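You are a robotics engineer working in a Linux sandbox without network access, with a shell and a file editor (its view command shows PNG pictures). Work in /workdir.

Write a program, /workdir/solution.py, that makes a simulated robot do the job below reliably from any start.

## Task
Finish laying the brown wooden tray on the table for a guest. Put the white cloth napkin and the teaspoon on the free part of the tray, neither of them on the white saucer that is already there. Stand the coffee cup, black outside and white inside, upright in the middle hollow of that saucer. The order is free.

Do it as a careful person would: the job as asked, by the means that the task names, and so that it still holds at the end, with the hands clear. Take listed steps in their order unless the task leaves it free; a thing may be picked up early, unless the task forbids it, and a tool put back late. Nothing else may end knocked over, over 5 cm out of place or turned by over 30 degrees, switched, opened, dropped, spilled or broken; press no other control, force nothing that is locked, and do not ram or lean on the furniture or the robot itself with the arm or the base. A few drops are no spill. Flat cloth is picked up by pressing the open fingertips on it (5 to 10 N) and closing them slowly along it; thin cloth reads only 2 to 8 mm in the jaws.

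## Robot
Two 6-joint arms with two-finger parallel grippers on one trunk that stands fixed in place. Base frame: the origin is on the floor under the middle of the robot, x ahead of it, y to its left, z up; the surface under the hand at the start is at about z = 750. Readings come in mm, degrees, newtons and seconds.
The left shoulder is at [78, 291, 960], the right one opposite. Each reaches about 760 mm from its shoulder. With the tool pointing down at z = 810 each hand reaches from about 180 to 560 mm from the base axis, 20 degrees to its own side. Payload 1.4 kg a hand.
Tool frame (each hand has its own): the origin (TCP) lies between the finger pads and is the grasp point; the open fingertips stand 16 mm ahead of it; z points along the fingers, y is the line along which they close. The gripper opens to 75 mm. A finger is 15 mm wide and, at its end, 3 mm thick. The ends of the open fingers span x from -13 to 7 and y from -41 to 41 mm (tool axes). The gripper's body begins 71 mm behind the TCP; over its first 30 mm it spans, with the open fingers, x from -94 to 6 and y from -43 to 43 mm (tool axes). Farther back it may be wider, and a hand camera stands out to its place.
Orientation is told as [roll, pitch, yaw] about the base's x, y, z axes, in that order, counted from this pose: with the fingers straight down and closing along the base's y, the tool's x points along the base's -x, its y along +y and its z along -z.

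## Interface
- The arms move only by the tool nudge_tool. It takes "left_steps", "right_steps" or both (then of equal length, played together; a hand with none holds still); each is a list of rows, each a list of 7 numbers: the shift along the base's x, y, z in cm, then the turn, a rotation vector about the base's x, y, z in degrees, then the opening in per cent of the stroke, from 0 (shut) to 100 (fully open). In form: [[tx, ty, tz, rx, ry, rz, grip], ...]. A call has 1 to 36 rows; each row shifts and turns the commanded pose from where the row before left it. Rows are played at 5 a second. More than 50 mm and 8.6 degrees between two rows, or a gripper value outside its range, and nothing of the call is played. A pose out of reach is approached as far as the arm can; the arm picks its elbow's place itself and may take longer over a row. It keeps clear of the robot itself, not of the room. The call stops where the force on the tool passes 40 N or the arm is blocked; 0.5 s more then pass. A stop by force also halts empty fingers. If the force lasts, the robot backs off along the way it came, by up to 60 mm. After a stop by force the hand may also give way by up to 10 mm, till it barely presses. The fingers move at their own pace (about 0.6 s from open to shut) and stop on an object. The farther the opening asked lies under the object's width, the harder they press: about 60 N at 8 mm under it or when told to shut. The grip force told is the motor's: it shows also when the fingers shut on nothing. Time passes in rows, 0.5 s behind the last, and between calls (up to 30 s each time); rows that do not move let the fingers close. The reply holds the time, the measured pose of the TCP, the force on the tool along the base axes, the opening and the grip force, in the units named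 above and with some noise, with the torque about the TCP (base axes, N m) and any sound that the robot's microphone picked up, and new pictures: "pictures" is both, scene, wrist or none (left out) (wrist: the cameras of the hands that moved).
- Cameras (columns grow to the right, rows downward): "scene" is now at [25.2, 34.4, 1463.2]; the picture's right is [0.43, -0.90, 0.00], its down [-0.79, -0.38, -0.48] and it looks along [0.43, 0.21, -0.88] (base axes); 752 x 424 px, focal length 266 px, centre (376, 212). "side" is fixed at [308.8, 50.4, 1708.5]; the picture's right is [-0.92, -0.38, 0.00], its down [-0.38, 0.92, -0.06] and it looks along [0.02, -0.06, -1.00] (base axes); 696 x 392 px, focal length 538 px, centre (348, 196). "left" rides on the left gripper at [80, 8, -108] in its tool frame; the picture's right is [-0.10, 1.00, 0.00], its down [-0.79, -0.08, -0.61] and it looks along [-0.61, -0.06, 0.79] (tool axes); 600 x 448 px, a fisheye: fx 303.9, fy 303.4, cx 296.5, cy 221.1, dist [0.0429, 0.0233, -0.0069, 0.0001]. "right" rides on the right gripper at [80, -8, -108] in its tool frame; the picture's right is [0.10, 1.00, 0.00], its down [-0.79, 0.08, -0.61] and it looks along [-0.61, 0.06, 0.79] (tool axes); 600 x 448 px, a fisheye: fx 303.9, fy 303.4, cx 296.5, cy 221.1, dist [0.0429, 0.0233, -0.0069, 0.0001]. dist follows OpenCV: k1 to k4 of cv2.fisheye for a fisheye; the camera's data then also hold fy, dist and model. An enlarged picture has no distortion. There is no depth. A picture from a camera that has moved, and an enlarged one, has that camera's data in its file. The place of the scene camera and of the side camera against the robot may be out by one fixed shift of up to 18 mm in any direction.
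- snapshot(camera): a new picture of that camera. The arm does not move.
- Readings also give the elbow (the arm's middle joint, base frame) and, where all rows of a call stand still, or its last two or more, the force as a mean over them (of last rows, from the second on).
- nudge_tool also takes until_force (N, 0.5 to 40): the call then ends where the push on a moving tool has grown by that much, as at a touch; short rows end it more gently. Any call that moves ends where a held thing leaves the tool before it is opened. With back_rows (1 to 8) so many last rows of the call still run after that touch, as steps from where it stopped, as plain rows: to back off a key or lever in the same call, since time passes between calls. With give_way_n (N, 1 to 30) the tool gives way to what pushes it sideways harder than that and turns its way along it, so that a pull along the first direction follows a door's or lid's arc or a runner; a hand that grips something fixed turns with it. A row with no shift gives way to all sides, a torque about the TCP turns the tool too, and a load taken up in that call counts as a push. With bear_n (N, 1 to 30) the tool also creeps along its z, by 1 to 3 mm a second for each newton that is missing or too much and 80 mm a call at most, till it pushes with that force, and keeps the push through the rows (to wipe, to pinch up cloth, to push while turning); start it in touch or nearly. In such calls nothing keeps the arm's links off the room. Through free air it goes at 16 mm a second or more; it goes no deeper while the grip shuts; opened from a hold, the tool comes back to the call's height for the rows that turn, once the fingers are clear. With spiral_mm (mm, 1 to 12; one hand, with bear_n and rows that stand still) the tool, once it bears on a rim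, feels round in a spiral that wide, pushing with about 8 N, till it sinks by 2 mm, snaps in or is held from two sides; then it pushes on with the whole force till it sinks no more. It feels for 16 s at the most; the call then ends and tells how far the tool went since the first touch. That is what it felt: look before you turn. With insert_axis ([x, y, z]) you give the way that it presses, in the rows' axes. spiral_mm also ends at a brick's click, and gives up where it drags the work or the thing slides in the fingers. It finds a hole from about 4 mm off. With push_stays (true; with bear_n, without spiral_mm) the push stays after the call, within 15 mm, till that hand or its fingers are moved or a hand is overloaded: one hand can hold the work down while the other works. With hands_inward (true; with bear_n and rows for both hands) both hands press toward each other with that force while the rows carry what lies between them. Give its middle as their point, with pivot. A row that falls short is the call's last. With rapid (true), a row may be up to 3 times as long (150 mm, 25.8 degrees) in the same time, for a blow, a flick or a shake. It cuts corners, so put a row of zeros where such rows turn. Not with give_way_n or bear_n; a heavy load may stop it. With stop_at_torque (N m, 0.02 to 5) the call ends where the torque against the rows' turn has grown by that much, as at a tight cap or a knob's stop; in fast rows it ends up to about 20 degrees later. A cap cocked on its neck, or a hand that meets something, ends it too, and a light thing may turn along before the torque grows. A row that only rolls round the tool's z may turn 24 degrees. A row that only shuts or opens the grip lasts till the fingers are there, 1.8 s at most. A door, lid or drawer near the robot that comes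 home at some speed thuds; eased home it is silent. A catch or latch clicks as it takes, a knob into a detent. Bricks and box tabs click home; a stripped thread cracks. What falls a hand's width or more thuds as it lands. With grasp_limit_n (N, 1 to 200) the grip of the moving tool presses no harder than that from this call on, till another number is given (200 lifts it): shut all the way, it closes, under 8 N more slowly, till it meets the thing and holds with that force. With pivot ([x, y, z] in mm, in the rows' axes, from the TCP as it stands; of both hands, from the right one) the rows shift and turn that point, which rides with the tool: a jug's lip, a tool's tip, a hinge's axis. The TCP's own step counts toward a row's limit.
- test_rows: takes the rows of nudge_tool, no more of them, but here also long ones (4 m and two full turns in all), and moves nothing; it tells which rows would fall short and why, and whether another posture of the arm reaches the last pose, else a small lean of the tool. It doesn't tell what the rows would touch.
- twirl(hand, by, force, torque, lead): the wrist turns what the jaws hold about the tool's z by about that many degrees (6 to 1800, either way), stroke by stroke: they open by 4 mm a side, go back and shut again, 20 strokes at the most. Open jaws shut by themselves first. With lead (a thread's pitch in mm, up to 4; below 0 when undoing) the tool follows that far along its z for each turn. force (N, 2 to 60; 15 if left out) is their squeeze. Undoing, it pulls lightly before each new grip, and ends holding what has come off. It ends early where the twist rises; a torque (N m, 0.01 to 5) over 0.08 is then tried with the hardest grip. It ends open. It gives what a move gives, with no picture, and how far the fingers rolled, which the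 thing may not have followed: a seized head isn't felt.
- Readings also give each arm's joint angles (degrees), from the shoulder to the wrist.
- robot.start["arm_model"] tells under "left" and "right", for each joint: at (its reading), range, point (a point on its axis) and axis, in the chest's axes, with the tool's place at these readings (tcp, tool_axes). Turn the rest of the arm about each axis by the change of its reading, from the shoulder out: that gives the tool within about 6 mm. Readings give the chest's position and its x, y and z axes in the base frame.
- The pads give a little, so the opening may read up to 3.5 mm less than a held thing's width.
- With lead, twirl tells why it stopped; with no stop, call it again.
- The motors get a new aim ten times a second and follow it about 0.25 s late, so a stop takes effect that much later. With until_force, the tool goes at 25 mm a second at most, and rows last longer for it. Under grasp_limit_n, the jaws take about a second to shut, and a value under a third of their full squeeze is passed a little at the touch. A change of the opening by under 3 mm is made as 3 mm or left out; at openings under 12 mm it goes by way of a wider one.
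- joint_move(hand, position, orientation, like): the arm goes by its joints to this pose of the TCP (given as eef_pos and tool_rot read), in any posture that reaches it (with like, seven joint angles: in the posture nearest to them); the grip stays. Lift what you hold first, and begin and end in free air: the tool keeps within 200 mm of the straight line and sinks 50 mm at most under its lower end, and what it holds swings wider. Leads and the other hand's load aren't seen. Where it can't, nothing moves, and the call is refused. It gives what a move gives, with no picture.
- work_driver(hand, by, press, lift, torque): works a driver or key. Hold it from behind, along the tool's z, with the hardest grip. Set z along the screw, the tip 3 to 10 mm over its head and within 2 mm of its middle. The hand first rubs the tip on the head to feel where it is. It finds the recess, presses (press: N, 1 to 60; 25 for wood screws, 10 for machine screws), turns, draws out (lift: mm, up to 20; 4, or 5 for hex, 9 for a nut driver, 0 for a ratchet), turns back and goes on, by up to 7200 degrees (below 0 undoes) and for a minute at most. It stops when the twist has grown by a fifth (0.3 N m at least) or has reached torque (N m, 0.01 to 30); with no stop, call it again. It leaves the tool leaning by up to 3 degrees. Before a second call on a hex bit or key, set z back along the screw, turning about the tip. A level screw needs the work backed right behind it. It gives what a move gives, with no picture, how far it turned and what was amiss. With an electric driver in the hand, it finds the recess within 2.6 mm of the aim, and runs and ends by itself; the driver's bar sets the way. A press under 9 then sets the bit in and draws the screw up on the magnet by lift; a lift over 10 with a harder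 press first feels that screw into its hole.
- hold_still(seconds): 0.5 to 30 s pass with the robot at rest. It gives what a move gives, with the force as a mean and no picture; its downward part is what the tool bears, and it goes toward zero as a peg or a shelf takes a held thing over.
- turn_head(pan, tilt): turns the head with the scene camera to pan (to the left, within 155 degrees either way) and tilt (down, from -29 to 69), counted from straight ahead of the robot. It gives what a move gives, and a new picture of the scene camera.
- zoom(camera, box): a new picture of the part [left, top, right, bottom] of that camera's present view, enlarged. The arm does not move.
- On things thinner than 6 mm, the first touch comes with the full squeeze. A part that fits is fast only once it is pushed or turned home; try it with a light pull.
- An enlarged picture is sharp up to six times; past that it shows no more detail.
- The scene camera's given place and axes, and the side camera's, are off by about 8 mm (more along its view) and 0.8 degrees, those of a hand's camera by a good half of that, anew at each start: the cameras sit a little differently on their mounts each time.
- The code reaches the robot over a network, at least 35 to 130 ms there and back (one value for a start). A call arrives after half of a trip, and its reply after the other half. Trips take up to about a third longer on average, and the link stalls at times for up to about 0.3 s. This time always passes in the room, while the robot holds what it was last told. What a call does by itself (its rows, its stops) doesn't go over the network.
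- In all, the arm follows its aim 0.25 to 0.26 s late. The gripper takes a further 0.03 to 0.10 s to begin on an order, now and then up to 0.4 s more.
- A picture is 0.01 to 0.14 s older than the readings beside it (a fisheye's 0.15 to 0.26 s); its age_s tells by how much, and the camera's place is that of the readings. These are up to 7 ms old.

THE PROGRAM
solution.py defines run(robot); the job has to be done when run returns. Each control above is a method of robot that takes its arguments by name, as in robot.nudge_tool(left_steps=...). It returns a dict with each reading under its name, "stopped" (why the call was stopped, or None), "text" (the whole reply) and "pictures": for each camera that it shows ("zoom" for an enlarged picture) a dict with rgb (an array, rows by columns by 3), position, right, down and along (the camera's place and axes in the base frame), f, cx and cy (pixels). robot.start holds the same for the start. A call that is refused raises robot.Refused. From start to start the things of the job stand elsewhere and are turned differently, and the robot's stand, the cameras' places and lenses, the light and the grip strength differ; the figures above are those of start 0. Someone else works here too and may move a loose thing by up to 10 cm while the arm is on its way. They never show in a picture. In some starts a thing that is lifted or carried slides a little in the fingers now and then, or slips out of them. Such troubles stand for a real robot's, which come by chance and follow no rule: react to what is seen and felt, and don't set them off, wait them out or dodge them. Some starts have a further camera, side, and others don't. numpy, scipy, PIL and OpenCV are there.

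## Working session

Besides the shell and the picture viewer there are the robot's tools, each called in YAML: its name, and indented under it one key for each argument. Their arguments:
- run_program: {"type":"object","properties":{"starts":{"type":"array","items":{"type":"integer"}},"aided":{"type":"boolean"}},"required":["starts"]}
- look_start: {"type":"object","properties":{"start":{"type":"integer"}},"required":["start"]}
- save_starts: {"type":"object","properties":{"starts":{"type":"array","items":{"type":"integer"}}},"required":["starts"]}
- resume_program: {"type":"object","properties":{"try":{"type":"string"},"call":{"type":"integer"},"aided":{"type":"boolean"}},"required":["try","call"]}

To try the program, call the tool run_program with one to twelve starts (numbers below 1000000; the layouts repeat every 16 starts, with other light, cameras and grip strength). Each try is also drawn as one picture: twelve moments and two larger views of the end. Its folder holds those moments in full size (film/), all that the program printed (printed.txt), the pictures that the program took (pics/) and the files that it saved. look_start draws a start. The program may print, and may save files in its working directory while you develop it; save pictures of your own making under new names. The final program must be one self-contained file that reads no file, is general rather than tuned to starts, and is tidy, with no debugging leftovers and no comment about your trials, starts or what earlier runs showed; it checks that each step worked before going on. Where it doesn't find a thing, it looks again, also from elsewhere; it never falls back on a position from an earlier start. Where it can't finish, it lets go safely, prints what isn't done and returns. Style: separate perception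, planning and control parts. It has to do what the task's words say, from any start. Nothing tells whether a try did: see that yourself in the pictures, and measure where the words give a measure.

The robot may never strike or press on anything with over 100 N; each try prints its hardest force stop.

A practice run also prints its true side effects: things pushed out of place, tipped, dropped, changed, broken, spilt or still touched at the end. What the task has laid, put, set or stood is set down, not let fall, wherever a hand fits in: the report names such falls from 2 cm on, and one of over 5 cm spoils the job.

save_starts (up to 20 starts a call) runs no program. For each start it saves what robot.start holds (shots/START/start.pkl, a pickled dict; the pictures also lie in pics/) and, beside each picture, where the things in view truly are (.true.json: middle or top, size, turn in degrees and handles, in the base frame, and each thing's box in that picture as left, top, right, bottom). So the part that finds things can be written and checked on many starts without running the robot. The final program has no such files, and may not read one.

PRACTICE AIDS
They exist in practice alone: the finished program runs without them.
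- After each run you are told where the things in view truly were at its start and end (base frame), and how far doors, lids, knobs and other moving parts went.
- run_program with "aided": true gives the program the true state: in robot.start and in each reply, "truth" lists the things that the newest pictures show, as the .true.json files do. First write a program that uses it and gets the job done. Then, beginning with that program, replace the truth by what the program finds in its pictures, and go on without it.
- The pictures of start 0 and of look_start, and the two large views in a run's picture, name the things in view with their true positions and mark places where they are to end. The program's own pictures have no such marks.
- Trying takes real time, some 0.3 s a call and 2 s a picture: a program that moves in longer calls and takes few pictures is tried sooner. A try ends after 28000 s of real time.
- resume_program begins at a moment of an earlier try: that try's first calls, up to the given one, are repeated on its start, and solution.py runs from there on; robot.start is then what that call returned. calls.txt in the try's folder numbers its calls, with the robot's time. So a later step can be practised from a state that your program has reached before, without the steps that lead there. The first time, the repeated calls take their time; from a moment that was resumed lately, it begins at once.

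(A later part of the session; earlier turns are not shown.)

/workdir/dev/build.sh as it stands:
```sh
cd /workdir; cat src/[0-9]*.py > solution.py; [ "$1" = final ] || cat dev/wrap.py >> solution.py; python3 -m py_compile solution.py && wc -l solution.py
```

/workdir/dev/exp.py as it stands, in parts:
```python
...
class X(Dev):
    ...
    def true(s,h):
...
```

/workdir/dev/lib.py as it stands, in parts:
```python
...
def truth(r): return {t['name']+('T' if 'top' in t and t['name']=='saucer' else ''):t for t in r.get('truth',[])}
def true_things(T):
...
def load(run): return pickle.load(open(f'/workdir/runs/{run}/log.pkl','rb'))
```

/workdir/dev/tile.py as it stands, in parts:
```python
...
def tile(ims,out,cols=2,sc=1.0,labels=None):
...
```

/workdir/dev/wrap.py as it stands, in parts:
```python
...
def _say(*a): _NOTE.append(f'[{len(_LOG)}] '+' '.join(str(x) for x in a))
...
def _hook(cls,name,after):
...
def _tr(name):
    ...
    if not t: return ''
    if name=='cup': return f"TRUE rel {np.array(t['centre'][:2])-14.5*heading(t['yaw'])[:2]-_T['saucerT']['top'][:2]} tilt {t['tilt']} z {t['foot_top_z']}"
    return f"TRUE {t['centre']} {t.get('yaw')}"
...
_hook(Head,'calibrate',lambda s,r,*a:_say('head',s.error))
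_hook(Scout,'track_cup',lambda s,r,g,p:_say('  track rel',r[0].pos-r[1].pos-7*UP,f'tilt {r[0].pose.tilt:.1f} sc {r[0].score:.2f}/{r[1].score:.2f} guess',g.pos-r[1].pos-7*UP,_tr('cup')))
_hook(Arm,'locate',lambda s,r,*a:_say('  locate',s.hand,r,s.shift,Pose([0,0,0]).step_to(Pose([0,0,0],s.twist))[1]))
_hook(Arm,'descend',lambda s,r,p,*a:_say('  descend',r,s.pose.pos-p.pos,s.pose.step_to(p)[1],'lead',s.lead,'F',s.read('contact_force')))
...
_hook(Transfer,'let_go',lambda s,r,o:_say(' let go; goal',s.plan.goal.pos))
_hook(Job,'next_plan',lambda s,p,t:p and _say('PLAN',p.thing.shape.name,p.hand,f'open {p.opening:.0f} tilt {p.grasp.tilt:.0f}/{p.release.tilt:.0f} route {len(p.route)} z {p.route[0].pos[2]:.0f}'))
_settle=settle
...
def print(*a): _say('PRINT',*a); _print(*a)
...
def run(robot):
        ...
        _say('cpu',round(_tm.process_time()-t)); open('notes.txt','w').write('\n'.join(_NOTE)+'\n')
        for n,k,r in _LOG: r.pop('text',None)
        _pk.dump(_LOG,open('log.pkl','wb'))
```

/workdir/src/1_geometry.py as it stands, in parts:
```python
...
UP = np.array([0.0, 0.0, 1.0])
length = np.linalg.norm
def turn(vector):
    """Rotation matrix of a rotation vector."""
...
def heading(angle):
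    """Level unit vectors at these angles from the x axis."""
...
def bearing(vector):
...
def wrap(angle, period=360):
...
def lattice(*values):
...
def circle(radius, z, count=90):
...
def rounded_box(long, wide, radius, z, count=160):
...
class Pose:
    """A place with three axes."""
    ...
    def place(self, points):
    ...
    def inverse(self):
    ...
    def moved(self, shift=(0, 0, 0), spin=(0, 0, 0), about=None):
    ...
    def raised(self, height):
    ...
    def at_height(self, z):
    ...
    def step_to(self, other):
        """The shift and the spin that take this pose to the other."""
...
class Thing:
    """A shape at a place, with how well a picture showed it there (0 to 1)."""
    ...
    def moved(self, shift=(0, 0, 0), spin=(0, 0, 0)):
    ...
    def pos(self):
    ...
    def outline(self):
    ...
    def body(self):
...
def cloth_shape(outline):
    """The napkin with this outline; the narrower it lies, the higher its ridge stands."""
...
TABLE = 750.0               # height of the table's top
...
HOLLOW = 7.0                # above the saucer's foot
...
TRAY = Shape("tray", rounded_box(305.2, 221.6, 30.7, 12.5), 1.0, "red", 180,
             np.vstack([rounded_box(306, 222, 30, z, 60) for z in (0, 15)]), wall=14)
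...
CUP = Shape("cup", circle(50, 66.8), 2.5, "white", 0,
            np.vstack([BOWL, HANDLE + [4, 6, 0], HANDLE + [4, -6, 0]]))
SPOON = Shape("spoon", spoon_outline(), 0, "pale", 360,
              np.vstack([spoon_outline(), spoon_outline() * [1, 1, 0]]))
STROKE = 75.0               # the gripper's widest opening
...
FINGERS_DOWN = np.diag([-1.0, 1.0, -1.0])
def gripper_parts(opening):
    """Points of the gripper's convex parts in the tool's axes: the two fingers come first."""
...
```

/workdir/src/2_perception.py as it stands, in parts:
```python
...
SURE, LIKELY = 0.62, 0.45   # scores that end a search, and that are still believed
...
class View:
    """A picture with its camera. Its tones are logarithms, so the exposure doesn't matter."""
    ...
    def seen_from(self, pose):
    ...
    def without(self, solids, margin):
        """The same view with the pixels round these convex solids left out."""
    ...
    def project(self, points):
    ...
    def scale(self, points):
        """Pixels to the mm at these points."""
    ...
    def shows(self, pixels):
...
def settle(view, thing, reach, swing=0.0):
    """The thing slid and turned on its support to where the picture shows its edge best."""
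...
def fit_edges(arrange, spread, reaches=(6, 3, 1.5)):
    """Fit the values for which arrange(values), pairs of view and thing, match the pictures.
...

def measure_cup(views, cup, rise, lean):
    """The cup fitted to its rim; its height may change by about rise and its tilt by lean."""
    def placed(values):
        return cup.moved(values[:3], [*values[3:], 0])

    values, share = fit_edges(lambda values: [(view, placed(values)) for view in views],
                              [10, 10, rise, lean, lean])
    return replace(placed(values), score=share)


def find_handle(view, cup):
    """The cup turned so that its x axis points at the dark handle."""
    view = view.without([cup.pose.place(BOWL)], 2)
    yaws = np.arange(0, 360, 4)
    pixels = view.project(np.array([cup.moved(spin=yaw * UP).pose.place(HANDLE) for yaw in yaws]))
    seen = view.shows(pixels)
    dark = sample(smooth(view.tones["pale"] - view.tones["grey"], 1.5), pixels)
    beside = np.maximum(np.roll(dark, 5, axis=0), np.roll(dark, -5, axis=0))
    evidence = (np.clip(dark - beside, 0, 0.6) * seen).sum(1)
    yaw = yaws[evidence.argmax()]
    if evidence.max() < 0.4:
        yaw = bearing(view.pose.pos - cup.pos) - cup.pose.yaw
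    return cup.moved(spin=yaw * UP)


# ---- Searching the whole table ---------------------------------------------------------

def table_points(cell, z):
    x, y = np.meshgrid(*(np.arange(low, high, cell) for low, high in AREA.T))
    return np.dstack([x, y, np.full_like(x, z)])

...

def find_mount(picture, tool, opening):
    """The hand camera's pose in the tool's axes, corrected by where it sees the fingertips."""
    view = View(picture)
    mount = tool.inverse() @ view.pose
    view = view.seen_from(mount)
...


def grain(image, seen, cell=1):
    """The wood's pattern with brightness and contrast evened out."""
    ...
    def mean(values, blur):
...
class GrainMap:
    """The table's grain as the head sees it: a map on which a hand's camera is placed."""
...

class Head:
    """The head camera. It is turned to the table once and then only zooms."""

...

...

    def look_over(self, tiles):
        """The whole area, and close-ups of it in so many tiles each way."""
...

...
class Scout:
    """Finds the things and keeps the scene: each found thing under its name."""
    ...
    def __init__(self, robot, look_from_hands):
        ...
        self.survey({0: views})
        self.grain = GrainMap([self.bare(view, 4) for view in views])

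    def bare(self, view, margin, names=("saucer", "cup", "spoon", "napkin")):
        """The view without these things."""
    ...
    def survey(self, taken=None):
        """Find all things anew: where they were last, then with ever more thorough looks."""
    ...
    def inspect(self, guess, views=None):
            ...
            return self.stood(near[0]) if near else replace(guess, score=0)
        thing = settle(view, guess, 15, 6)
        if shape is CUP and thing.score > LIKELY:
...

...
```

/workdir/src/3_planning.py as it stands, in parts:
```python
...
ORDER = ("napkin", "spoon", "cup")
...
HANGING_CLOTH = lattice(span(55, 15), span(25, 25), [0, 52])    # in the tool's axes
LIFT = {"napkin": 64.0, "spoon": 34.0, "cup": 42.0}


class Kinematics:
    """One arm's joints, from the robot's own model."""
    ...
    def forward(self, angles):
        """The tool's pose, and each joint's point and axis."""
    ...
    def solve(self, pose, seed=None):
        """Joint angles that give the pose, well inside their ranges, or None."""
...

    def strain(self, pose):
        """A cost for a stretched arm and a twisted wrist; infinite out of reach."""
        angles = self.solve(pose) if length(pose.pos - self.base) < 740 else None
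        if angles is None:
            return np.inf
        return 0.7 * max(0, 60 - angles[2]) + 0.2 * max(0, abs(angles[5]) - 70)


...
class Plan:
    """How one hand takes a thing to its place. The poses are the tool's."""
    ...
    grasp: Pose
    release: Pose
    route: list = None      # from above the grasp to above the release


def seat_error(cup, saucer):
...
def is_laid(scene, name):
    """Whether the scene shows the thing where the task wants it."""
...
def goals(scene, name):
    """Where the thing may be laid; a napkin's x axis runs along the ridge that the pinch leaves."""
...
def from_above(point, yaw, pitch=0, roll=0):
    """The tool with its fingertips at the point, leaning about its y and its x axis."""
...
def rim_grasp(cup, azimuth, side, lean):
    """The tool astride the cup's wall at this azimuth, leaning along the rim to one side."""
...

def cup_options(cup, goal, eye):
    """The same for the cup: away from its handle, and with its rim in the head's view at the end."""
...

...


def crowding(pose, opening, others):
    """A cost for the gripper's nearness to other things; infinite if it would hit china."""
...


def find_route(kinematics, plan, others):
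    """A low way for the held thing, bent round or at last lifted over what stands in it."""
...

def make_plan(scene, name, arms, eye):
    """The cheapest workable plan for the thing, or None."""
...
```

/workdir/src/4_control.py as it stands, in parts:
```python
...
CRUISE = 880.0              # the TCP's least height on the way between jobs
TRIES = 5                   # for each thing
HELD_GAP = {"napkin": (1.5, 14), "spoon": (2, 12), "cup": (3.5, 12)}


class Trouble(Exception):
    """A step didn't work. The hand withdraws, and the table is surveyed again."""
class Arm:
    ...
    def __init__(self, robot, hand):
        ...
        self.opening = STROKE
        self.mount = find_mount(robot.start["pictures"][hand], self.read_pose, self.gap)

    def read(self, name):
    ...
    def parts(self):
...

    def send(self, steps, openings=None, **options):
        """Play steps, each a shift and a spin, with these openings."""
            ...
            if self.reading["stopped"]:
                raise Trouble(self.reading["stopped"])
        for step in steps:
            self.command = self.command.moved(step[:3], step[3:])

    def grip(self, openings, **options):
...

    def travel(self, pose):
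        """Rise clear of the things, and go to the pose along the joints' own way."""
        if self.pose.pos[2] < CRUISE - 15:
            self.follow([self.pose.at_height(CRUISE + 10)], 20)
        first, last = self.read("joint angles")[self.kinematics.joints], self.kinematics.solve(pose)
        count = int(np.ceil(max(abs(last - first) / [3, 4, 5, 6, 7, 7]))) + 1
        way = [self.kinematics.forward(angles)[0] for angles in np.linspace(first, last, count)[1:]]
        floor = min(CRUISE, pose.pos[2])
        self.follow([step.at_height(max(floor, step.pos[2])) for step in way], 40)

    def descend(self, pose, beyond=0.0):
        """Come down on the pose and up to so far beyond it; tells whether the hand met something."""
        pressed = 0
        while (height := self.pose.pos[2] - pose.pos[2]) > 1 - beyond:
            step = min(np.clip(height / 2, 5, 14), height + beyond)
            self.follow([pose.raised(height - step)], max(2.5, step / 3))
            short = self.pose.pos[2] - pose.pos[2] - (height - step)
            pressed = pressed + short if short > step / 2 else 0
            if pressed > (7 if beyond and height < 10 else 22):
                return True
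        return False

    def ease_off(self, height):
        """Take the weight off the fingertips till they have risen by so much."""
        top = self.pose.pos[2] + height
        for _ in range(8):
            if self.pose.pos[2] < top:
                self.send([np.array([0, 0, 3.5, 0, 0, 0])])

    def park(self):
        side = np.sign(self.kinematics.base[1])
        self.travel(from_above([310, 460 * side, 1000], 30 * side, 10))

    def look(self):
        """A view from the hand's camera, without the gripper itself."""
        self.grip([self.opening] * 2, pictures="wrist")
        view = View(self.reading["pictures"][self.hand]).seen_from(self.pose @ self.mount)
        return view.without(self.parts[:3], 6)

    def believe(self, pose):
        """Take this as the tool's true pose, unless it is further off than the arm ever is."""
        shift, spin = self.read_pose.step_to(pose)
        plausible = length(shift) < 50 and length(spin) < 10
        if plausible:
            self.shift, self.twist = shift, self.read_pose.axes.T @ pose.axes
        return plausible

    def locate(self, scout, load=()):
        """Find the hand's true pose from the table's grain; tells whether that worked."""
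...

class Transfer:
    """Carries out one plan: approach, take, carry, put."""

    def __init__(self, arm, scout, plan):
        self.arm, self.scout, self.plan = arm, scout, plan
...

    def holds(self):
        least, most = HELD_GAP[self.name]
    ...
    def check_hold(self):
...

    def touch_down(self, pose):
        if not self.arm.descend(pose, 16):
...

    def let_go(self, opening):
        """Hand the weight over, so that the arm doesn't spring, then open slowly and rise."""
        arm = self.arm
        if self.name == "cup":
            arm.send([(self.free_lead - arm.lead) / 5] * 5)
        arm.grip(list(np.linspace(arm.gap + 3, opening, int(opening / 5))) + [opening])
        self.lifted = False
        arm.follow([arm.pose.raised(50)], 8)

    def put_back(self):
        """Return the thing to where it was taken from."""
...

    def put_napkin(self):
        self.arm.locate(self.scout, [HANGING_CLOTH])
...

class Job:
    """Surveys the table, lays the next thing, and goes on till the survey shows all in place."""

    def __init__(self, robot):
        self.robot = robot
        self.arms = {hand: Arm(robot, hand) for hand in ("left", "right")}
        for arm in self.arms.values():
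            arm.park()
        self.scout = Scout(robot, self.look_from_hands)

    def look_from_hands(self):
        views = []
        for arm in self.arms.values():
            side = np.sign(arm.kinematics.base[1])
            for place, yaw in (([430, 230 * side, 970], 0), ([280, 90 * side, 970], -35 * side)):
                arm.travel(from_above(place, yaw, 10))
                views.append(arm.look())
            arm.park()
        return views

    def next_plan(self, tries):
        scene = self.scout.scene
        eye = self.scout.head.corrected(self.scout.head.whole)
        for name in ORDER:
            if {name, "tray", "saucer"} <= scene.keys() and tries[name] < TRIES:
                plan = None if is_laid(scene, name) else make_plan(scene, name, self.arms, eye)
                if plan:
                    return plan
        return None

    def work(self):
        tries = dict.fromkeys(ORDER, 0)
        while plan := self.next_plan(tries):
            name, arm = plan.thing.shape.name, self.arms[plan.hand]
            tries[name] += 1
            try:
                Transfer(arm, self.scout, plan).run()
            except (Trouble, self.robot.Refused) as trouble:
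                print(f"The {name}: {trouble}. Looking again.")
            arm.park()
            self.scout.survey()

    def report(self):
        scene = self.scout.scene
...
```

```bash
cd /workdir && cat > dev/p4.py <<'E'
from lib import *
def readpose(r,h): return Pose(r[h+'_eef_pos'],Rotation.from_euler('xyz',r[h+'_tool_rot'],degrees=True).as_matrix()@FINGERS_DOWN)
ims=[]
for run,h,i in (('013_start1','left',116),('013_start1','right',168),('013_start1','right',250),('013_start4','left',124),('013_start14','left',86),('013_start14','left',87)):
    L=load(run); r=[x[2] for x in L[:i] if x[0]=='nudge_tool'][-1]; pic=L[i][2]['pictures']['zoom']; v=View(pic)
    im=np.ascontiguousarray(pic['rgb'][:,:,::-1]).copy(); p=readpose(r,h); k=Kinematics(L[0][2],h)
    for part in gripper_parts(r[h+'_finger_gap']):
        cv2.polylines(im,[cv2.convexHull(np.int32(v.project(p.place(part))))],True,(0,255,255),1)
    t,pts,ax=k.forward(np.array(r[h+'_joint angles'])[k.joints])
    print(p.inverse().place(pts))
    for a,b in zip(pts[1:],pts[2:]):
        cv2.line(im,tuple(np.int32(v.project(a))),tuple(np.int32(v.project(b))),(0,0,255),1)
    for a in pts[1:]: cv2.circle(im,tuple(np.int32(v.project(a))),int(45*v.scale(a)),(0,0,255),1)
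    ims.append(im)
tile(ims,'dev/t.png',2,1.0)
L=load('013_start14'); print([ (k,v) for k,v in L[138][2].items() if 'reach' in k or 'clear' in k or 'short' in k], L[138][2].keys())
E
cd dev && python3 -c "
import os; os.chdir('/workdir'); import sys; sys.path.insert(0,'dev'); exec(open('dev/p4.py').read())"
```

```text
[[ 200.6 -353.8 -517.1]
 [ 160.  -335.2 -525.6]
 [ -28.  -172.2 -437.3]
 [ -61.5  -29.1 -232.3]
 [ -78.5   20.3 -166.7]
 [ -44.4    0.4 -131.4]]
[[ 416.5   19.4 -421. ]
 [ 375.3   19.4 -440.3]
 [ 111.3   14.5 -438.7]
 [ -44.5    3.3 -240.5]
 [ -84.1   -0.5 -166.7]
 [ -44.7    0.2 -131.3]]
[[ 373.4 -253.7 -410.4]
 [ 331.6 -249.4 -427.8]
 [  85.4 -158.2 -399.7]
 [ -53.8  -30.6 -232.4]
 [ -81.9   11.6 -165.7]
 [ -44.3   -0.2 -130.3]]
[[ 379.3  154.5 -478.4]
 [ 337.9  143.8 -494.2]
 [  90.8   66.  -443.4]
 [ -46.2    6.4 -240.1]
 [ -82.3  -11.1 -166.4]
 [ -44.4    0.1 -131.1]]
[[  21.9 -540.1 -172.6]
 [  19.2 -510.6 -207.2]
 [ -11.7 -249.8 -234.2]
 [ -41.9    0.5 -240.2]
 [ -48.6   39.5 -166.1]
 [ -43.9    0.2 -130.9]]
[[  21.9 -540.1 -172.6]
 [  19.2 -510.6 -207.2]
 [ -11.7 -249.8 -234.2]
 [ -41.9    0.5 -240.2]
 [ -48.6   39.5 -166.1]
 [ -43.9    0.2 -130.9]]
[('right hand out of reach, approached as far as the arm can', 'row 1 (row 1: the arm would meet the other arm; short by 14.0 mm and 0.0 degrees)')] dict_keys(['stopped', 'time', 'left_eef_pos', 'left_tool_rot', 'left_contact_force', 'left_ft_torque', 'left_finger_gap', 'left_grip_force', 'left_joint angles', 'left_elbow', 'right_eef_pos', 'right_tool_rot', 'right_contact_force', 'right_ft_torque', 'right_finger_gap', 'right_grip_force', 'right_joint angles', 'right_elbow', 'right hand out of reach, approached as far as the arm can', "right joints allow a turn about the tool's z of", 'chest position',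 'chest axes', 'head pan, tilt', 'truth', 'pictures'])
```

View /workdir/dev/t.png

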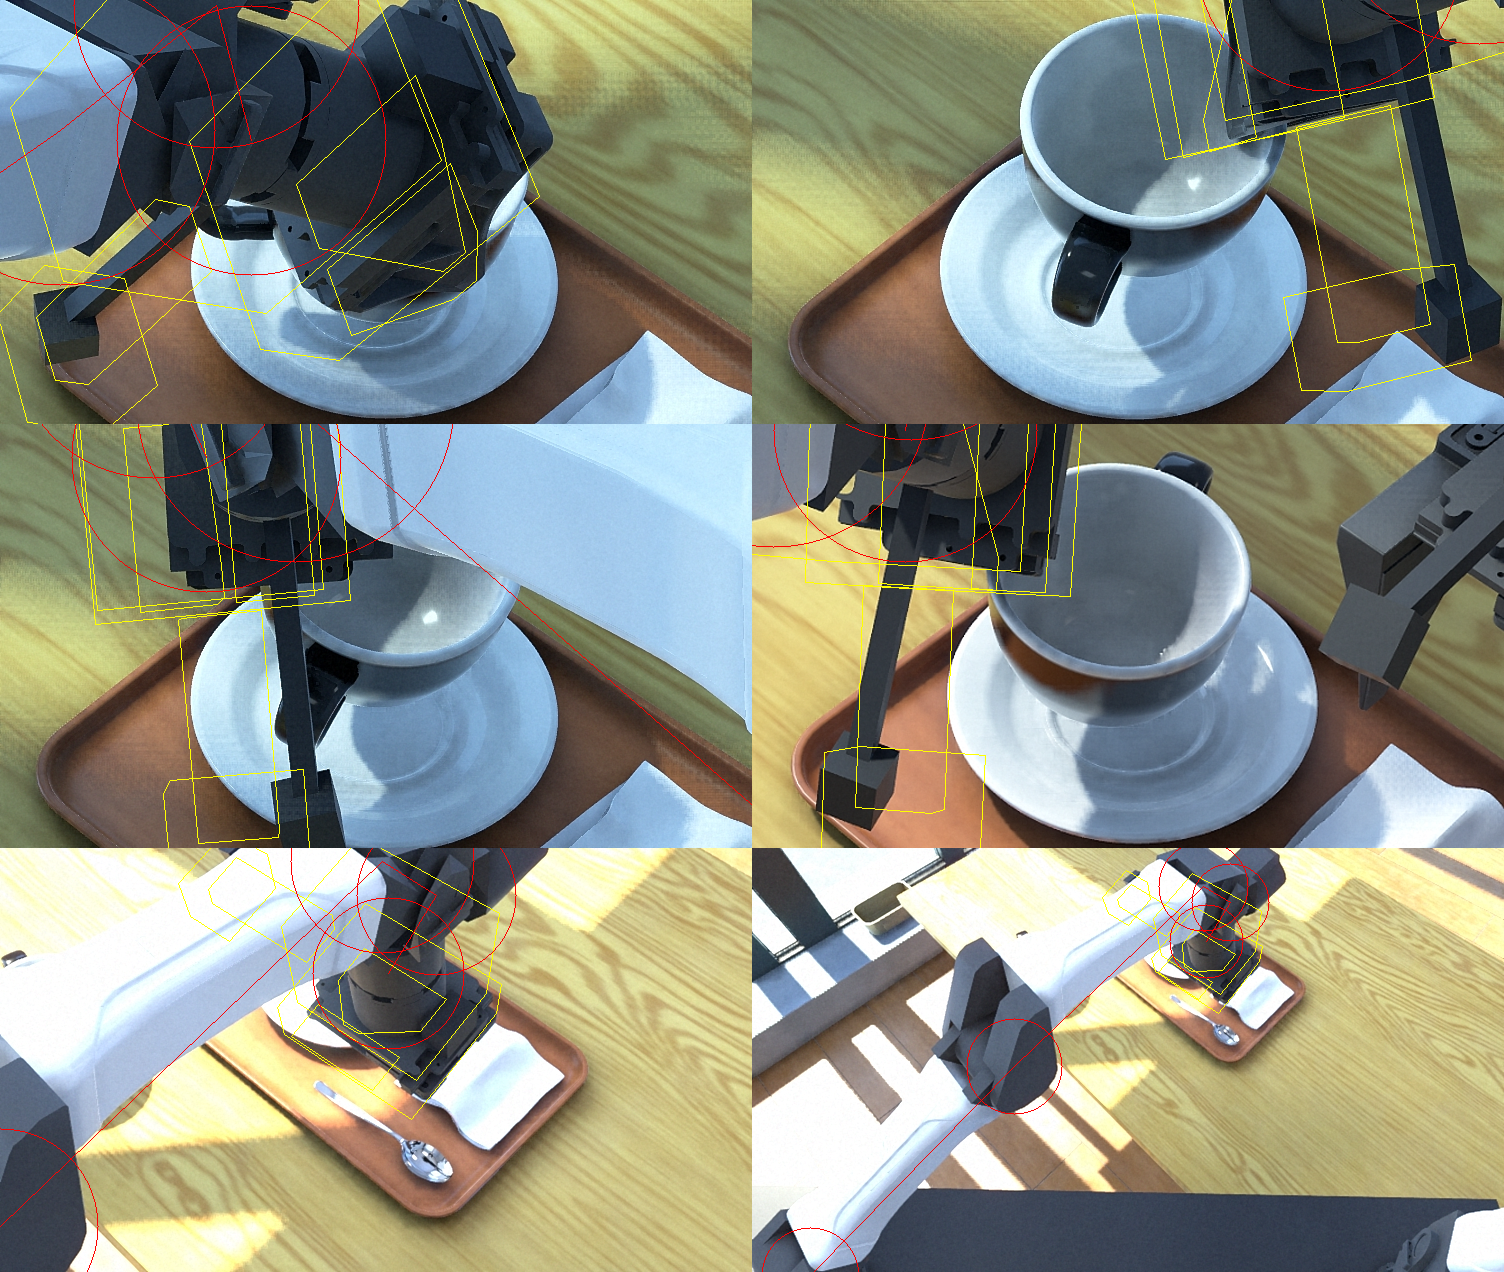

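```bash
cd /workdir && cp -r src src_v1 && python3 - <<'E'
import re
def sub(path, old, new):
    s=open(path).read(); assert s.count(old)==1, (path, old[:50], s.count(old)); open(path,'w').write(s.replace(old,new))
def between(path, a, b, new):
    s=open(path).read(); i=s.index(a); j=s.index(b,i) if b else len(s); open(path,'w').write(s[:i]+new+s[j:])
P='src/2_perception.py'
between(P,'def measure_cup','def find_handle','''def measure_cup(views, cup, rise, lean):
    """The cup fitted to its rim; its height may change by about rise and its tilt by lean."""
    def placed(values):
        tipped = cup.pose.moved(spin=[*values[3:], 0], about=cup.outline.mean(0))
        return replace(cup, pose=tipped.moved(values[:3]))

    values, share = fit_edges(lambda values: [(view, placed(values)) for view in views],
                              [10, 10, rise, lean, lean])
    return replace(placed(values), score=share)


def find_cup(views, guess, reach, rise):
    """The cup within reach of a guess, however it leans."""
    middle = guess.outline.mean(0)
    found = []
    for lean in ([0, 0, 0], [8, 0, 0], [-8, 0, 0], [0, 8, 0], [0, -8, 0]):
        cup = replace(guess, pose=guess.pose.moved(spin=lean, about=middle))
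        weights, pull = np.diag([1e-3, 1e-3, rise ** -2.0]), np.zeros(3)
        for view in views:
            seen = settle(view, cup, reach)
            ray = seen.outline.mean(0) - view.pose.pos
            across = (np.eye(3) - np.outer(ray, ray) / (ray @ ray)) * (seen.score > 0.3)
            weights, pull = weights + across, pull + across @ (seen.pos - cup.pos)
        found.append(measure_cup(views, cup.moved(np.linalg.solve(weights, pull)), rise, 6))
        if found[-1].score > 0.75:
            break
    return max(found, key=lambda cup: cup.score)


''')
between(P,'class Head:','    def look_over','''class Camera:
    """A camera at rest that takes close-ups. The error is that of its given pose."""

    def __init__(self, robot, name, whole, error):
        self.robot, self.name, self.whole, self.error = robot, name, whole, error

    def corrected(self, view):
        return view.seen_from(view.pose.moved(self.error[:3], self.error[3:]))

    @property
    def view(self):
        return self.corrected(self.whole)

    def look_at(self, point, radius):
        pixels = self.view.project(circle(radius, 0, 16) + point)
        size = np.array(self.whole.clear.shape[::-1])
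        low = np.clip(pixels.min(0), 0, size - 24)
        high = np.clip(pixels.max(0), low + 24, size)
        reply = self.robot.zoom(camera=self.name, box=[int(value) for value in (*low, *high)])
        return self.corrected(View(reply["pictures"]["zoom"]))


class Head(Camera):
    """The head camera. It is turned to the table once and then only zooms."""

    def __init__(self, robot):
        whole = View(robot.turn_head(pan=0, tilt=58)["pictures"]["scene"])
        super().__init__(robot, "scene", whole, np.zeros(6))

''')
sub(P,'''        self.grain = GrainMap([self.bare(view, 4) for view in views])
''','''        self.grain = GrainMap([self.bare(view, 4) for view in views])
        self.ground = [thing.body[thing.body[:, 2] < TABLE + 6] for thing in self.scene.values()]
''')
between(P,'        thing = settle(view, guess, 15, 6)',None,'''        if shape is CUP:
            return find_handle(view, find_cup([view], guess, 24, 0.5))
        return settle(view, guess, 15, 6)

    def track_cup(self, guess, watcher, solids):
        """A held cup and the saucer under it, as the head and a second camera see them."""
        saucer = self.scene["saucer"]
        middle = (guess.outline.mean(0) + saucer.outline.mean(0)) / 2
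        first, second = (camera.look_at(middle, 115).without(solids, 6)
                         for camera in (self.head, watcher))
        saucer = settle(first.without([guess.body], 4), saucer, 8)
        mark = settle(second.without([guess.body], 4), saucer, 20)
        views = [first]
        if mark.score > SURE:
            views.append(second.seen_from(second.pose.moved(saucer.pos - mark.pos)))
        return find_cup(views, guess, 30, 5), saucer
''')

P='src/3_planning.py'
sub(P,'''    def strain(self, pose):
        """A cost for a stretched arm and a twisted wrist; infinite out of reach."""
        angles = self.solve(pose) if length(pose.pos - self.base) < 740 else None
        if angles is None:
            return np.inf
        return 0.7 * max(0, 60 - angles[2]) + 0.2 * max(0, abs(angles[5]) - 70)
''','''    def within_reach(self, pose, seed):
        """The pose, with the wrist leant towards the shoulder as far as reaching it takes."""
        axis = heading(bearing(pose.pos - self.base) - 90)
        leant = (pose.moved(spin=lean * axis) for lean in range(0, 49, 4))
        return next((trial for trial in leant if self.solve(trial, seed) is not None), pose)

    def solids(self, angles):
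        """Convex solids round the forearm and the wrist."""
        elbow, *wrist = self.forward(angles)[1][2:]
        ball = 32 * lattice(*[(-1, 1)] * 3)
        forearm = [elbow, elbow + 45 * UP, wrist[0], wrist[0] + 25 * UP]
        return [np.vstack([ball + point for point in part]) for part in (forearm, wrist)]

    def strain(self, pose, sight=None):
        """A cost for a stretched arm, a twisted wrist, and for hiding a thing from a view."""
        angles = self.solve(pose) if length(pose.pos - self.base) < 740 else None
        if angles is None:
            return np.inf
        cost = 0.7 * max(0, 60 - angles[2]) + 0.2 * max(0, abs(angles[5]) - 70)
        if sight:
            view, thing = sight
            solids = self.solids(angles) + [pose.place(part) for part in gripper_parts(7)]
            shown = view.without(solids, 1).shows(view.project(thing.outline)[None]).mean()
            cost += 120 * (1 - shown) ** 2
        return cost
''')
sub(P,'''    release: Pose
    route: list = None      # from above the grasp to above the release
''','''    release: Pose
    cost: float
    route: list = None      # from above the grasp to above the release
''')
between(P,'def cup_options','def crowding','''def cup_options(cup, goal):
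    """The same for the cup, which is taken by its rim away from the handle."""
    for side, lean in itertools.product((-1, 1), (25, 35, 43, 50, 56)):
        yield ([(lean + max(0, lean - 43) + 0.3 * max(0, 70 - abs(azimuth)),
                 rim_grasp(cup, azimuth, side, lean), 42)
                for azimuth in range(-165, 181, 15) if abs(azimuth) >= 45],
               [(0, rim_grasp(goal, azimuth, side, lean)) for azimuth in range(0, 360, 15)])


''')
between(P,'def make_plan',None,'''def cheapest_plan(scene, thing, places, arms, view=None):
    """The cheapest workable plan to one of the places, or None. The view should see the cup."""
    others = [other for name, other in scene.items() if name != thing.shape.name]
    beside = [other for other in others if other.distance(thing.pos) > 0 or other.shape is TRAY]
    options = cup_options if thing.shape is CUP else flat_options
    plans = []
    for goal in places:
        sight = (view, goal) if view and thing.shape is CUP else None
        for (grasps, releases), (hand, arm) in itertools.product(options(thing, goal), arms.items()):
            starts = [(cost + arm.strain(pose) + crowding(pose, opening, beside), pose, opening)
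                      for cost, pose, opening in grasps]
            starts = [start for start in starts if start[0] < np.inf]
            ends = [(cost + arm.strain(pose, sight) + crowding(pose, 30, others), pose)
                    for cost, pose in releases if starts]
            plans += [Plan(hand, thing, goal, opening, grasp, release,
                           first + last + 0.08 * length(grasp.step_to(release)[1]))
                      for first, grasp, opening in starts for last, release in ends if last < np.inf]
    for plan in sorted(plans, key=lambda plan: plan.cost)[:40]:
        arm = arms[plan.hand]
        if arm.solve(plan.grasp.raised(55)) is not None and (route := find_route(arm, plan, others)):
            return replace(plan, route=route)
    return None


def stopovers(scene, thing, ground, arms):
    """Free places for the thing on ground that is known to be table, handy for both arms."""
    sides = ConvexHull(np.vstack(ground)[:, :2]).equations
    spots = table_points(10, TABLE).reshape(-1, 3)
    spots = spots[np.argsort(np.max([length(spots - arm.base, axis=1) for arm in arms.values()], 0))]
    places = []
    for yaw in range(0, 180, 45) if thing.shape is SPOON else [thing.pose.yaw]:
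        pose = Pose([0, 0, 0], turn(yaw * UP))
        points = spots[:, None] + pose.place(thing.shape.outline[::4])
        free = (points[..., :2] @ sides[:, :2].T + sides[:, 2]).max((1, 2)) < 10
        for name, other in scene.items():
            free &= (other.distance(points).min(1) > 15) | (name == thing.shape.name)
        places += [Thing(thing.shape, pose.moved(spot)) for spot in spots[free][:1]]
    return places


def make_plan(scene, name, ground, arms, view):
    """The next move for the thing, or None: to its place, or to where that gets easier."""
    thing, places = scene[name], goals(scene, name)
    direct = cheapest_plan(scene, thing, places, arms, view)
    if direct and direct.cost < AWKWARD:
        return direct
    first = cheapest_plan(scene, thing, stopovers(scene, thing, ground, arms), arms)
    onward = first and cheapest_plan(scene, first.goal, places, arms, view)
    if onward and (not direct or max(first.cost, onward.cost) < direct.cost - 20):
        return first
    return direct


def lookout(kinematics, mount, point, solids):
    """A pose from which the hand's camera sees the point across the head's line of sight."""
    side = -np.sign(kinematics.base[1])
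    sight = np.array([-0.3, 0, 0.954])      # in the tool's axes, past the fingertips
    poses = []
    for yaw, distance in itertools.product((70, 55, 85, 40), (420, 480)):
        axes = from_above(point, side * yaw, 33).axes
        poses.append(Pose(point - axes @ (distance * sight + mount.pos), axes))
    return min(poses, key=lambda pose: kinematics.strain(pose)
               + max(0, 170 - length(np.vstack(solids) - pose.pos, axis=1).min()))
''')
sub(P,'''LIFT = {"napkin": 64.0, "spoon": 34.0, "cup": 42.0}
''','''LIFT = {"napkin": 64.0, "spoon": 34.0, "cup": 42.0}
AWKWARD = 85.0              # a plan's cost from which a change of hands is considered
''')
E
cat dev/p3.py
```

```text
from lib import *
import json
class A: pass
for s in map(int,sys.argv[1:] or range(16)):
    st=pickle.load(open(f'shots/{s}/start.pkl','rb')); T={}
    for f in glob.glob(f'shots/{s}/pics/*.true.json'): T.update(truth({'truth':json.load(open(f))['things']}))
    S=true_things(T); arms={}
    n=S['napkin']; S['napkin']=Thing(cloth_shape(rounded_box(110,110,5,5,80)),Pose(n.pos,turn(46*UP)))
    for h in('left','right'): arms[h]=A(); arms[h].kinematics=Kinematics(st,h)
    eye=View(load('006_start2')[1][1]['pictures']['scene']) if s==0 or 'eye' not in dir() else eye
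    print(s,end=' ')
    for name in ORDER:
        t0=time.time(); p=make_plan(S,name,arms,eye)
        if p is None: print(name,'NONE',end=' | '); continue
        k=arms[p.hand].kinematics; q1,q2=k.solve(p.grasp),k.solve(p.release); uv=S['tray'].pose.inverse().place(p.goal.pos)[:2]
        print(f'{name[:3]} {p.hand[0]} o{p.opening:.0f} tilt {p.grasp.tilt:.0f}/{p.release.tilt:.0f} el {q1[2]:.0f}/{q2[2]:.0f} roll {q1[5]:.0f}/{q2[5]:.0f} n{len(p.route)} z{p.route[0].pos[2]:.0f}', f'az {wrap(bearing(p.grasp.pos-p.thing.pos)-bearing(p.thing.pos-k.base)):.0f}/{wrap(bearing(p.release.pos-p.goal.pos)-bearing(p.goal.pos-k.base)):.0f}' if name=='cup' else uv.round().astype(int),f'{time.time()-t0:.0f}s',end=' | ')
        S[name]=p.goal
    print()
```

```bash
cd /workdir && cat > dev/ed.py <<'E'
def sub(path, old, new):
    s=open(path).read(); assert s.count(old)==1, (path, old[:60], s.count(old)); open(path,'w').write(s.replace(old,new))
def between(path, a, b, new):
    s=open(path).read(); i=s.index(a); j=s.index(b,i) if b else len(s); open(path,'w').write(s[:i]+new+s[j:])
G,P,L,C='src/1_geometry.py','src/2_perception.py','src/3_planning.py','src/4_control.py'
E
cat > dev/p3.py <<'E'
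from lib import *
import json
eye=View(load('013_start1')[3][2]['pictures']['scene'])
for s in map(int,sys.argv[1:] or range(16)):
    st=pickle.load(open(f'shots/{s}/start.pkl','rb')); T={}
    for f in glob.glob(f'shots/{s}/pics/*.true.json'): T.update(truth({'truth':json.load(open(f))['things']}))
    S=true_things(T)
    n=S['napkin']; S['napkin']=Thing(cloth_shape(rounded_box(110,110,5,5,80)),Pose(n.pos,turn(46*UP)))
    arms={h:Kinematics(st,h) for h in('left','right')}; ground=[t.body[t.body[:,2]<TABLE+6] for t in S.values()]
    print(s,end=' ')
    for name in ORDER:
      for leg in range(3):
        if is_laid(S,name): break
        t0=time.time(); p=make_plan(S,name,ground,arms,eye)
        if p is None: print(name,'NONE',end=' | '); break
        k=arms[p.hand]; q1,q2=k.solve(p.grasp),k.solve(p.release)
        print(f'{name[:3]} {p.hand[0]} c{p.cost:.0f} t{p.grasp.tilt:.0f}/{p.release.tilt:.0f} el{q1[2]:.0f}/{q2[2]:.0f} z{p.route[0].pos[2]:.0f}', f'az {wrap(bearing(p.release.pos-p.goal.pos)):.0f} h{k.strain(p.release,(eye,p.goal))-k.strain(p.release):.0f} {p.goal.pos[:2].round().astype(int)}' if name=='cup' else '',f'{time.time()-t0:.0f}s',end='|')
        S[name]=p.goal
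    print()
E
python3 dev/p3.py
```

```text
0 nap r c4 t0/0 el109/100 z830  0s|spo r c10 t0/0 el68/98 z800  4s|cup l c38 t25/25 el89/56 z852 az 75 h10 [505 -65] 3s|
1 nap r c1 t0/0 el89/62 z830  0s|spo r c39 t30/30 el50/114 z798  3s|cup l c48 t43/43 el53/119 z852 az -128 h120 [ 390    0] 10s|cup r c41 t35/35 el118/63 z852 az -75 h6 [ 611 -101] 4s|
2 nap r c2 t0/0 el108/91 z830  0s|spo r c21 t0/0 el55/95 z800  3s|cup l c60 t35/35 el80/50 z852 az 75 h9 [ 540 -101] 4s|
3 nap r c1 t0/0 el105/78 z830  0s|spo r c10 t0/0 el85/84 z800  4s|cup r c41 t35/35 el60/81 z852 az -75 h5 [ 576 -136] 4s|
4 nap r c8 t0/0 el73/52 z830  0s|spo l c26 t0/10 el78/58 z800  2s|cup l c56 t43/43 el60/56 z852 az 75 h9 [611 -30] 3s|
5 nap r c4 t0/0 el93/85 z830  0s|spo l c19 t0/0 el93/63 z800  3s|cup l c43 t35/35 el65/64 z852 az 60 h5 [540 -30] 3s|
6 nap r c2 t0/0 el93/75 z830  0s|spo l c31 t0/10 el91/63 z800  2s|cup l c60 t43/43 el66/63 z852 az 75 h10 [576 -65] 3s|
7 nap r c2 t0/0 el93/75 z830  0s|spo r c24 t0/0 el57/70 z800  3s|cup l c54 t43/43 el82/56 z852 az 60 h8 [576 -66] 2s|
8 nap r c8 t0/0 el73/52 z830  0s|spo l c31 t0/10 el80/60 z800  3s|cup l c61 t43/43 el57/55 z852 az 75 h9 [611 -30] 3s|
9 nap r c8 t0/0 el73/52 z830  0s|spo l c29 t0/10 el80/59 z800  3s|cup l c65 t43/43 el66/55 z852 az 75 h9 [611 -30] 3s|
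10 nap r c2 t0/0 el93/75 z830  0s|spo l c30 t0/10 el79/62 z800  3s|cup l c54 t43/43 el102/56 z852 az 60 h8 [576 -66] 3s|
11 nap r c4 t0/0 el93/85 z830  0s|spo l c13 t0/0 el119/65 z800  3s|cup l c41 t35/35 el65/64 z852 az 60 h5 [540 -30] 2s|
12 nap r c2 t0/0 el93/75 z830  0s|spo l c25 t0/10 el86/62 z800  2s|cup l c61 t43/43 el71/63 z852 az 75 h10 [576 -65] 3s|
13 nap r c4 t0/0 el93/85 z830  0s|spo l c19 t0/0 el93/63 z800  3s|cup l c46 t35/35 el57/64 z852 az 60 h5 [540 -30] 2s|
14 nap r c1 t0/0 el89/60 z830  0s|spo l c52 t0/18 el48/53 z800  3s|cup r c57 t43/43 el50/68 z852 az -60 h5 [ 611 -101] 4s|
15 nap r c2 t0/0 el93/75 z830  0s|spo l c30 t0/10 el88/62 z800  3s|cup l c53 t43/43 el75/63 z852 az 75 h10 [576 -65] 3s|
```

```bash
cd /workdir && python3 - <<'E'
exec(open('dev/ed.py').read())
sub(C,'''        self.mount = find_mount(robot.start["pictures"][hand], self.read_pose, self.gap)
''','''        self.picture = View(robot.start["pictures"][hand])
        self.mount = find_mount(self.picture, self.read_pose, self.gap)
''')
sub(P,'''def find_mount(picture, tool, opening):
    """The hand camera's pose in the tool's axes, corrected by where it sees the fingertips."""
    view = View(picture)
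''','''def find_mount(view, tool, opening):
    """The hand camera's pose in the tool's axes, corrected by where it sees the fingertips."""
''')
sub(C,'''    @property
    def lead(self):''','''    @property
    def angles(self):
        return self.read("joint angles")[self.kinematics.joints]

    @property
    def lead(self):''')
sub(C,'''    def send(self, steps''','''    @property
    def camera(self):
        """The hand's camera, as long as the arm rests where it took its last picture."""
        error = np.concatenate(self.picture.pose.step_to(self.pose @ self.mount))
        return Camera(self.robot, self.hand, self.picture, error)

    def send(self, steps''')
sub(C,'''                raise Trouble(self.reading["stopped"])
''','''                raise Trouble(self.reading["stopped"])
            if "out of reach" in self.reading["text"]:
                raise Trouble("the hand's way leads out of its reach")
''')
between(C,'    def travel(self','    def ease_off','''    def travel(self, pose):
        """Rise clear of the things, and go to the pose along the joints' own way."""
        kinematics = self.kinematics
        if self.pose.pos[2] < CRUISE - 15:
            self.follow([kinematics.within_reach(self.pose.at_height(CRUISE + 10), self.angles)], 20)
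        first, last = self.angles, kinematics.solve(kinematics.within_reach(pose, None))
        if last is None:
            raise Trouble("the hand's aim is out of its reach")
        count = int(np.ceil(max(abs(last - first) / [3, 4, 5, 6, 7, 7]))) + 1
        floor, way = min(CRUISE, pose.pos[2]), []
        for angles in np.linspace(first, last, count)[1:]:
            step = kinematics.forward(angles)[0]
            way.append(kinematics.within_reach(step.at_height(max(floor, step.pos[2])), angles))
        self.follow(way, 40)

    def descend(self, pose, beyond=0.0):
        """Come down on the pose and up to so far beyond it; tells whether the hand met something.

        The joints stick at first, so a short halt counts only after they have begun to slide.
        """
        pressed, sliding = 0, False
        while (height := self.pose.pos[2] - pose.pos[2]) > 1 - beyond:
            step = min(np.clip(height / 2, 5, 14), height + beyond)
            self.follow([pose.raised(height - step)], max(2.5, step / 3))
            short = self.pose.pos[2] - pose.pos[2] - (height - step)
            sliding = sliding or short < step / 3
            pressed = pressed + short if short > step / 2 else 0
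            if pressed > (7 if beyond and sliding and height < 10 else 24):
                return True
        return False

''')
between(C,'    def park(self','    def believe','''    def park(self):
        """Go out of the head's sight, by the robot's own way if need be."""
        side = np.sign(self.kinematics.base[1])
        rest = from_above([310, 460 * side, 1000], 30 * side, 10)
        try:
            if length(self.pose.pos - rest.pos) > 60:
                self.travel(rest)
        except Trouble:
            self.reading = self.robot.joint_move(hand=self.hand, position=rest.pos.tolist(),
                                                 orientation=[0, -10, 30 * side])

    def look(self):
        """A view from the hand's camera, without the gripper itself."""
        self.grip([self.opening] * 2, pictures="wrist")
        self.picture = View(self.reading["pictures"][self.hand])
        return self.camera.view.without(self.parts[:3], 6)

''')
between(C,'    def locate(self, scout','class Transfer','''    def locate(self, scout, solids=()):
        """Find the hand's true pose from the table's grain; tells whether that worked."""
        view = scout.bare(self.look(), 8).without(solids, 8)
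        camera = scout.grain.locate(view, self.pose.pos)
        return camera is not None and self.believe(camera @ self.mount.inverse())


''')
between(C,'    def __init__(self, arm, scout, plan)','    def holds','''    def __init__(self, arms, scout, plan):
        self.scout, self.plan = scout, plan
        self.arm, self.watcher = sorted(arms, key=lambda arm: arm.hand != plan.hand)
        self.name = plan.thing.shape.name
        self.grasp = plan.grasp
        self.held = plan.grasp.inverse() @ plan.thing.pose      # the thing in the tool's axes
        self.lifted = False
        self.free_lead = None       # the arm's lead before it took the thing's weight

    def run(self):
        try:
            self.approach()
            self.take()
            self.carry()
            if self.name == "cup" and self.scout.scene["saucer"].distance(self.plan.goal.pos) < 0:
                self.seat_cup()
            else:
                self.put_down()
        except Trouble:
            if self.lifted and self.holds():
                self.put_back()
            raise

    @property
    def load(self):
        """The held thing, as far as its place in the fingers is known."""
        return Thing(self.plan.thing.shape, self.arm.pose @ self.held)

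''')
between(C,'    def touch_down(self','    def put_back','''    def let_go(self, opening):
        """Open slowly and rise."""
        arm = self.arm
        arm.grip(list(np.linspace(arm.gap + 3, opening, int(opening / 5))) + [opening])
        self.lifted = False
        arm.follow([arm.pose.raised(50)], 8)

''')
between(C,'    def put_napkin(self','class Job','''    def put_down(self):
        """Lower the thing till its place bears it."""
        arm, release = self.arm, self.plan.release
        arm.locate(self.scout, [arm.pose.place(HANGING_CLOTH) if self.name == "napkin"
                                else self.load.body])
        arm.reach(release.at_height(arm.pose.pos[2] - 6), near=3)
        if not arm.descend(release.raised(2), 18):
            raise Trouble("nothing bears it")
        self.check_hold()
        self.let_go(RELEASE_GAP[self.name])

    def seat_cup(self):
        """Steer the cup into the hollow while the head and the other hand's camera watch it."""
        arm, watcher = self.arm, self.watcher
        solids = arm.parts + arm.kinematics.solids(arm.angles)
        watcher.travel(lookout(watcher.kinematics, watcher.mount, self.plan.goal.pos + 45 * UP, solids))
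        watcher.locate(self.scout, solids + [self.load.body])
        standing = False
        for _ in range(12):
            seat = self.sight_cup()
            release, (shift, spin) = seat @ self.held.inverse(), self.load.pose.step_to(seat)
            aside, height, tilt = length(shift[:2]), -shift[2], length(spin)
            if standing and aside < 3.5 and height < 2.5:
                break
            if aside < (3.5 if standing else 2) and tilt < 2 and height < 9:
                self.hand_over(release)
                standing = True
                continue
            if standing:
                arm.reach(arm.pose.raised(8), near=3, stride=4)
                standing = False
            arm.reach(release.raised(12 if height > 20 else 6), near=1.5, stride=5)
        if not standing:
            self.hand_over(release)
        self.let_go(RELEASE_GAP["cup"])

    def sight_cup(self):
        """Measure how the cup sits in the fingers; gives the pose it should have in the hollow."""
        arm = self.arm
        self.check_hold()
        solids = arm.parts + arm.kinematics.solids(arm.angles) + self.watcher.parts[:2]
        cup, saucer = self.scout.track_cup(self.load, self.watcher.camera, solids)
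        if saucer.score < LIKELY - 0.1:
            raise Trouble("the saucer isn't where it was")
        if cup.score > LIKELY:
            self.held = arm.pose.inverse() @ cup.pose
        return Pose(saucer.pos + HOLLOW * UP, turn(self.load.pose.yaw * UP))

    def hand_over(self, release):
        """Lower the cup and pass its weight to the saucer, so that the arm won't spring."""
        arm = self.arm
        step = np.concatenate(arm.pose.step_to(release)) + self.free_lead - arm.lead
        arm.send([step / 12] * 12 + [np.zeros(6)])


''')
sub(C,'''HELD_GAP = {"napkin": (1.5, 14), "spoon": (2, 12), "cup": (3.5, 12)}
''','''HELD_GAP = {"napkin": (1.5, 14), "spoon": (2, 12), "cup": (3.5, 12)}
RELEASE_GAP = {"napkin": STROKE, "spoon": 22.0, "cup": 42.0}
''')
between(C,'class Job','    def report','''class Job:
    """Surveys the table, lays the next thing, and goes on till the survey shows all in place."""

    def __init__(self, robot):
        self.robot = robot
        self.arms = [Arm(robot, hand) for hand in ("left", "right")]
        self.park()
        self.scout = Scout(robot, self.look_from_hands)

    def park(self):
        for arm in sorted(self.arms, key=lambda arm: arm.pose.pos[2]):
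            arm.park()

    def look_from_hands(self):
        views = []
        for arm in self.arms:
            side = np.sign(arm.kinematics.base[1])
            for place, yaw in (([430, 230 * side, 970], 0), ([280, 90 * side, 970], -35 * side)):
                arm.travel(from_above(place, yaw, 10))
                views.append(arm.look())
            arm.park()
        return views

    def next_plan(self, tries):
        scout = self.scout
        arms = {arm.hand: arm.kinematics for arm in self.arms}
        for name in ORDER:
            known = {name, "tray", "saucer"} <= scout.scene.keys()
            if known and tries[name] < TRIES and not is_laid(scout.scene, name):
                if plan := make_plan(scout.scene, name, scout.ground, arms, scout.head.view):
                    return plan
        return None

    def work(self):
        tries = dict.fromkeys(ORDER, 0)
        while plan := self.next_plan(tries):
            name = plan.thing.shape.name
            tries[name] += 1
            try:
                Transfer(self.arms, self.scout, plan).run()
                self.scout.scene[name] = plan.goal      # where the survey looks first
            except (Trouble, self.robot.Refused) as trouble:
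                print(f"The {name}: {trouble}. Looking again.")
            self.park()
            self.scout.survey()

''')
sub(C,'TRIES = 5 ','TRIES = 6 ')
W='dev/wrap.py'
sub(W,"        for n,k,r in _LOG: r.pop('text',None)\n","")
sub(W,'''z {t['foot_top_z']}"''','''z {np.mean(t['foot_top_z'])-795.5}"''')
between(W,"_hook(Scout,'track_cup'","_hook(Arm,'locate'","""_hook(Scout,'track_cup',lambda s,r,g,*a:_say('  track rel',r[0].pos-r[1].pos-7*UP,f'tilt {r[0].pose.tilt:.1f} sc {r[0].score:.2f}/{r[1].score:.2f} guess',g.pos-r[1].pos-7*UP,_tr('cup')))
_hook(Transfer,'hand_over',lambda s,r,p:_say('  handed over',s.arm.pose.pos-p.pos,s.arm.pose.step_to(p)[1]))
""")
sub(W,"f'open {p.opening:.0f}","f'cost {p.cost:.0f} open {p.opening:.0f}")
E
sh dev/build.sh
```

```text
1517 solution.py
```

run_program:
  starts: [1]
  aided: true

```text
start 1: the program ran to its end; ended at 291 s after 167 calls; force stops 0; side effects: none; picture: runs/014_start1/film.png
truly, at the start (base frame, mm): cloth napkin middle [393.0, -49.0, 752.0], its own corners [[401.0, 30.0, 751.0], [387.0, 23.0, 753.0], [392.0, 21.0, 753.0], [396.0, 24.0, 755.0]], 28% lying open; tray top [554.0, -131.0, 754.0], turned -134.0 degrees; teaspoon middle [444.0, 85.0, 757.0], turned 111.0 degrees; coffee cup middle [690.0, 153.0, 784.0], turned 97.0 degrees; saucer top [611.0, -101.0, 761.0], turned -135.0 degrees; wooden tray middle [554.0, -131.0, 757.0], turned -134.0 degrees; saucer middle [611.0, -101.0, 765.0], turned -135.0 degrees
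truly, at the end (base frame, mm): cloth napkin middle [508.0, -216.0, 761.0], its own corners [[492.0, -157.0, 755.0], [494.0, -150.0, 756.0], [502.0, -149.0, 757.0], [506.0, -147.0, 758.0]], 23% lying open; tray top [554.0, -131.0, 754.0], turned -134.0 degrees; teaspoon middle [464.0, -126.0, 761.0], turned 44.0 degrees; coffee cup middle [614.0, -89.0, 796.0], turned 83.0 degrees; saucer top [611.0, -101.0, 761.0], turned -135.0 degrees
The tray is laid.
```

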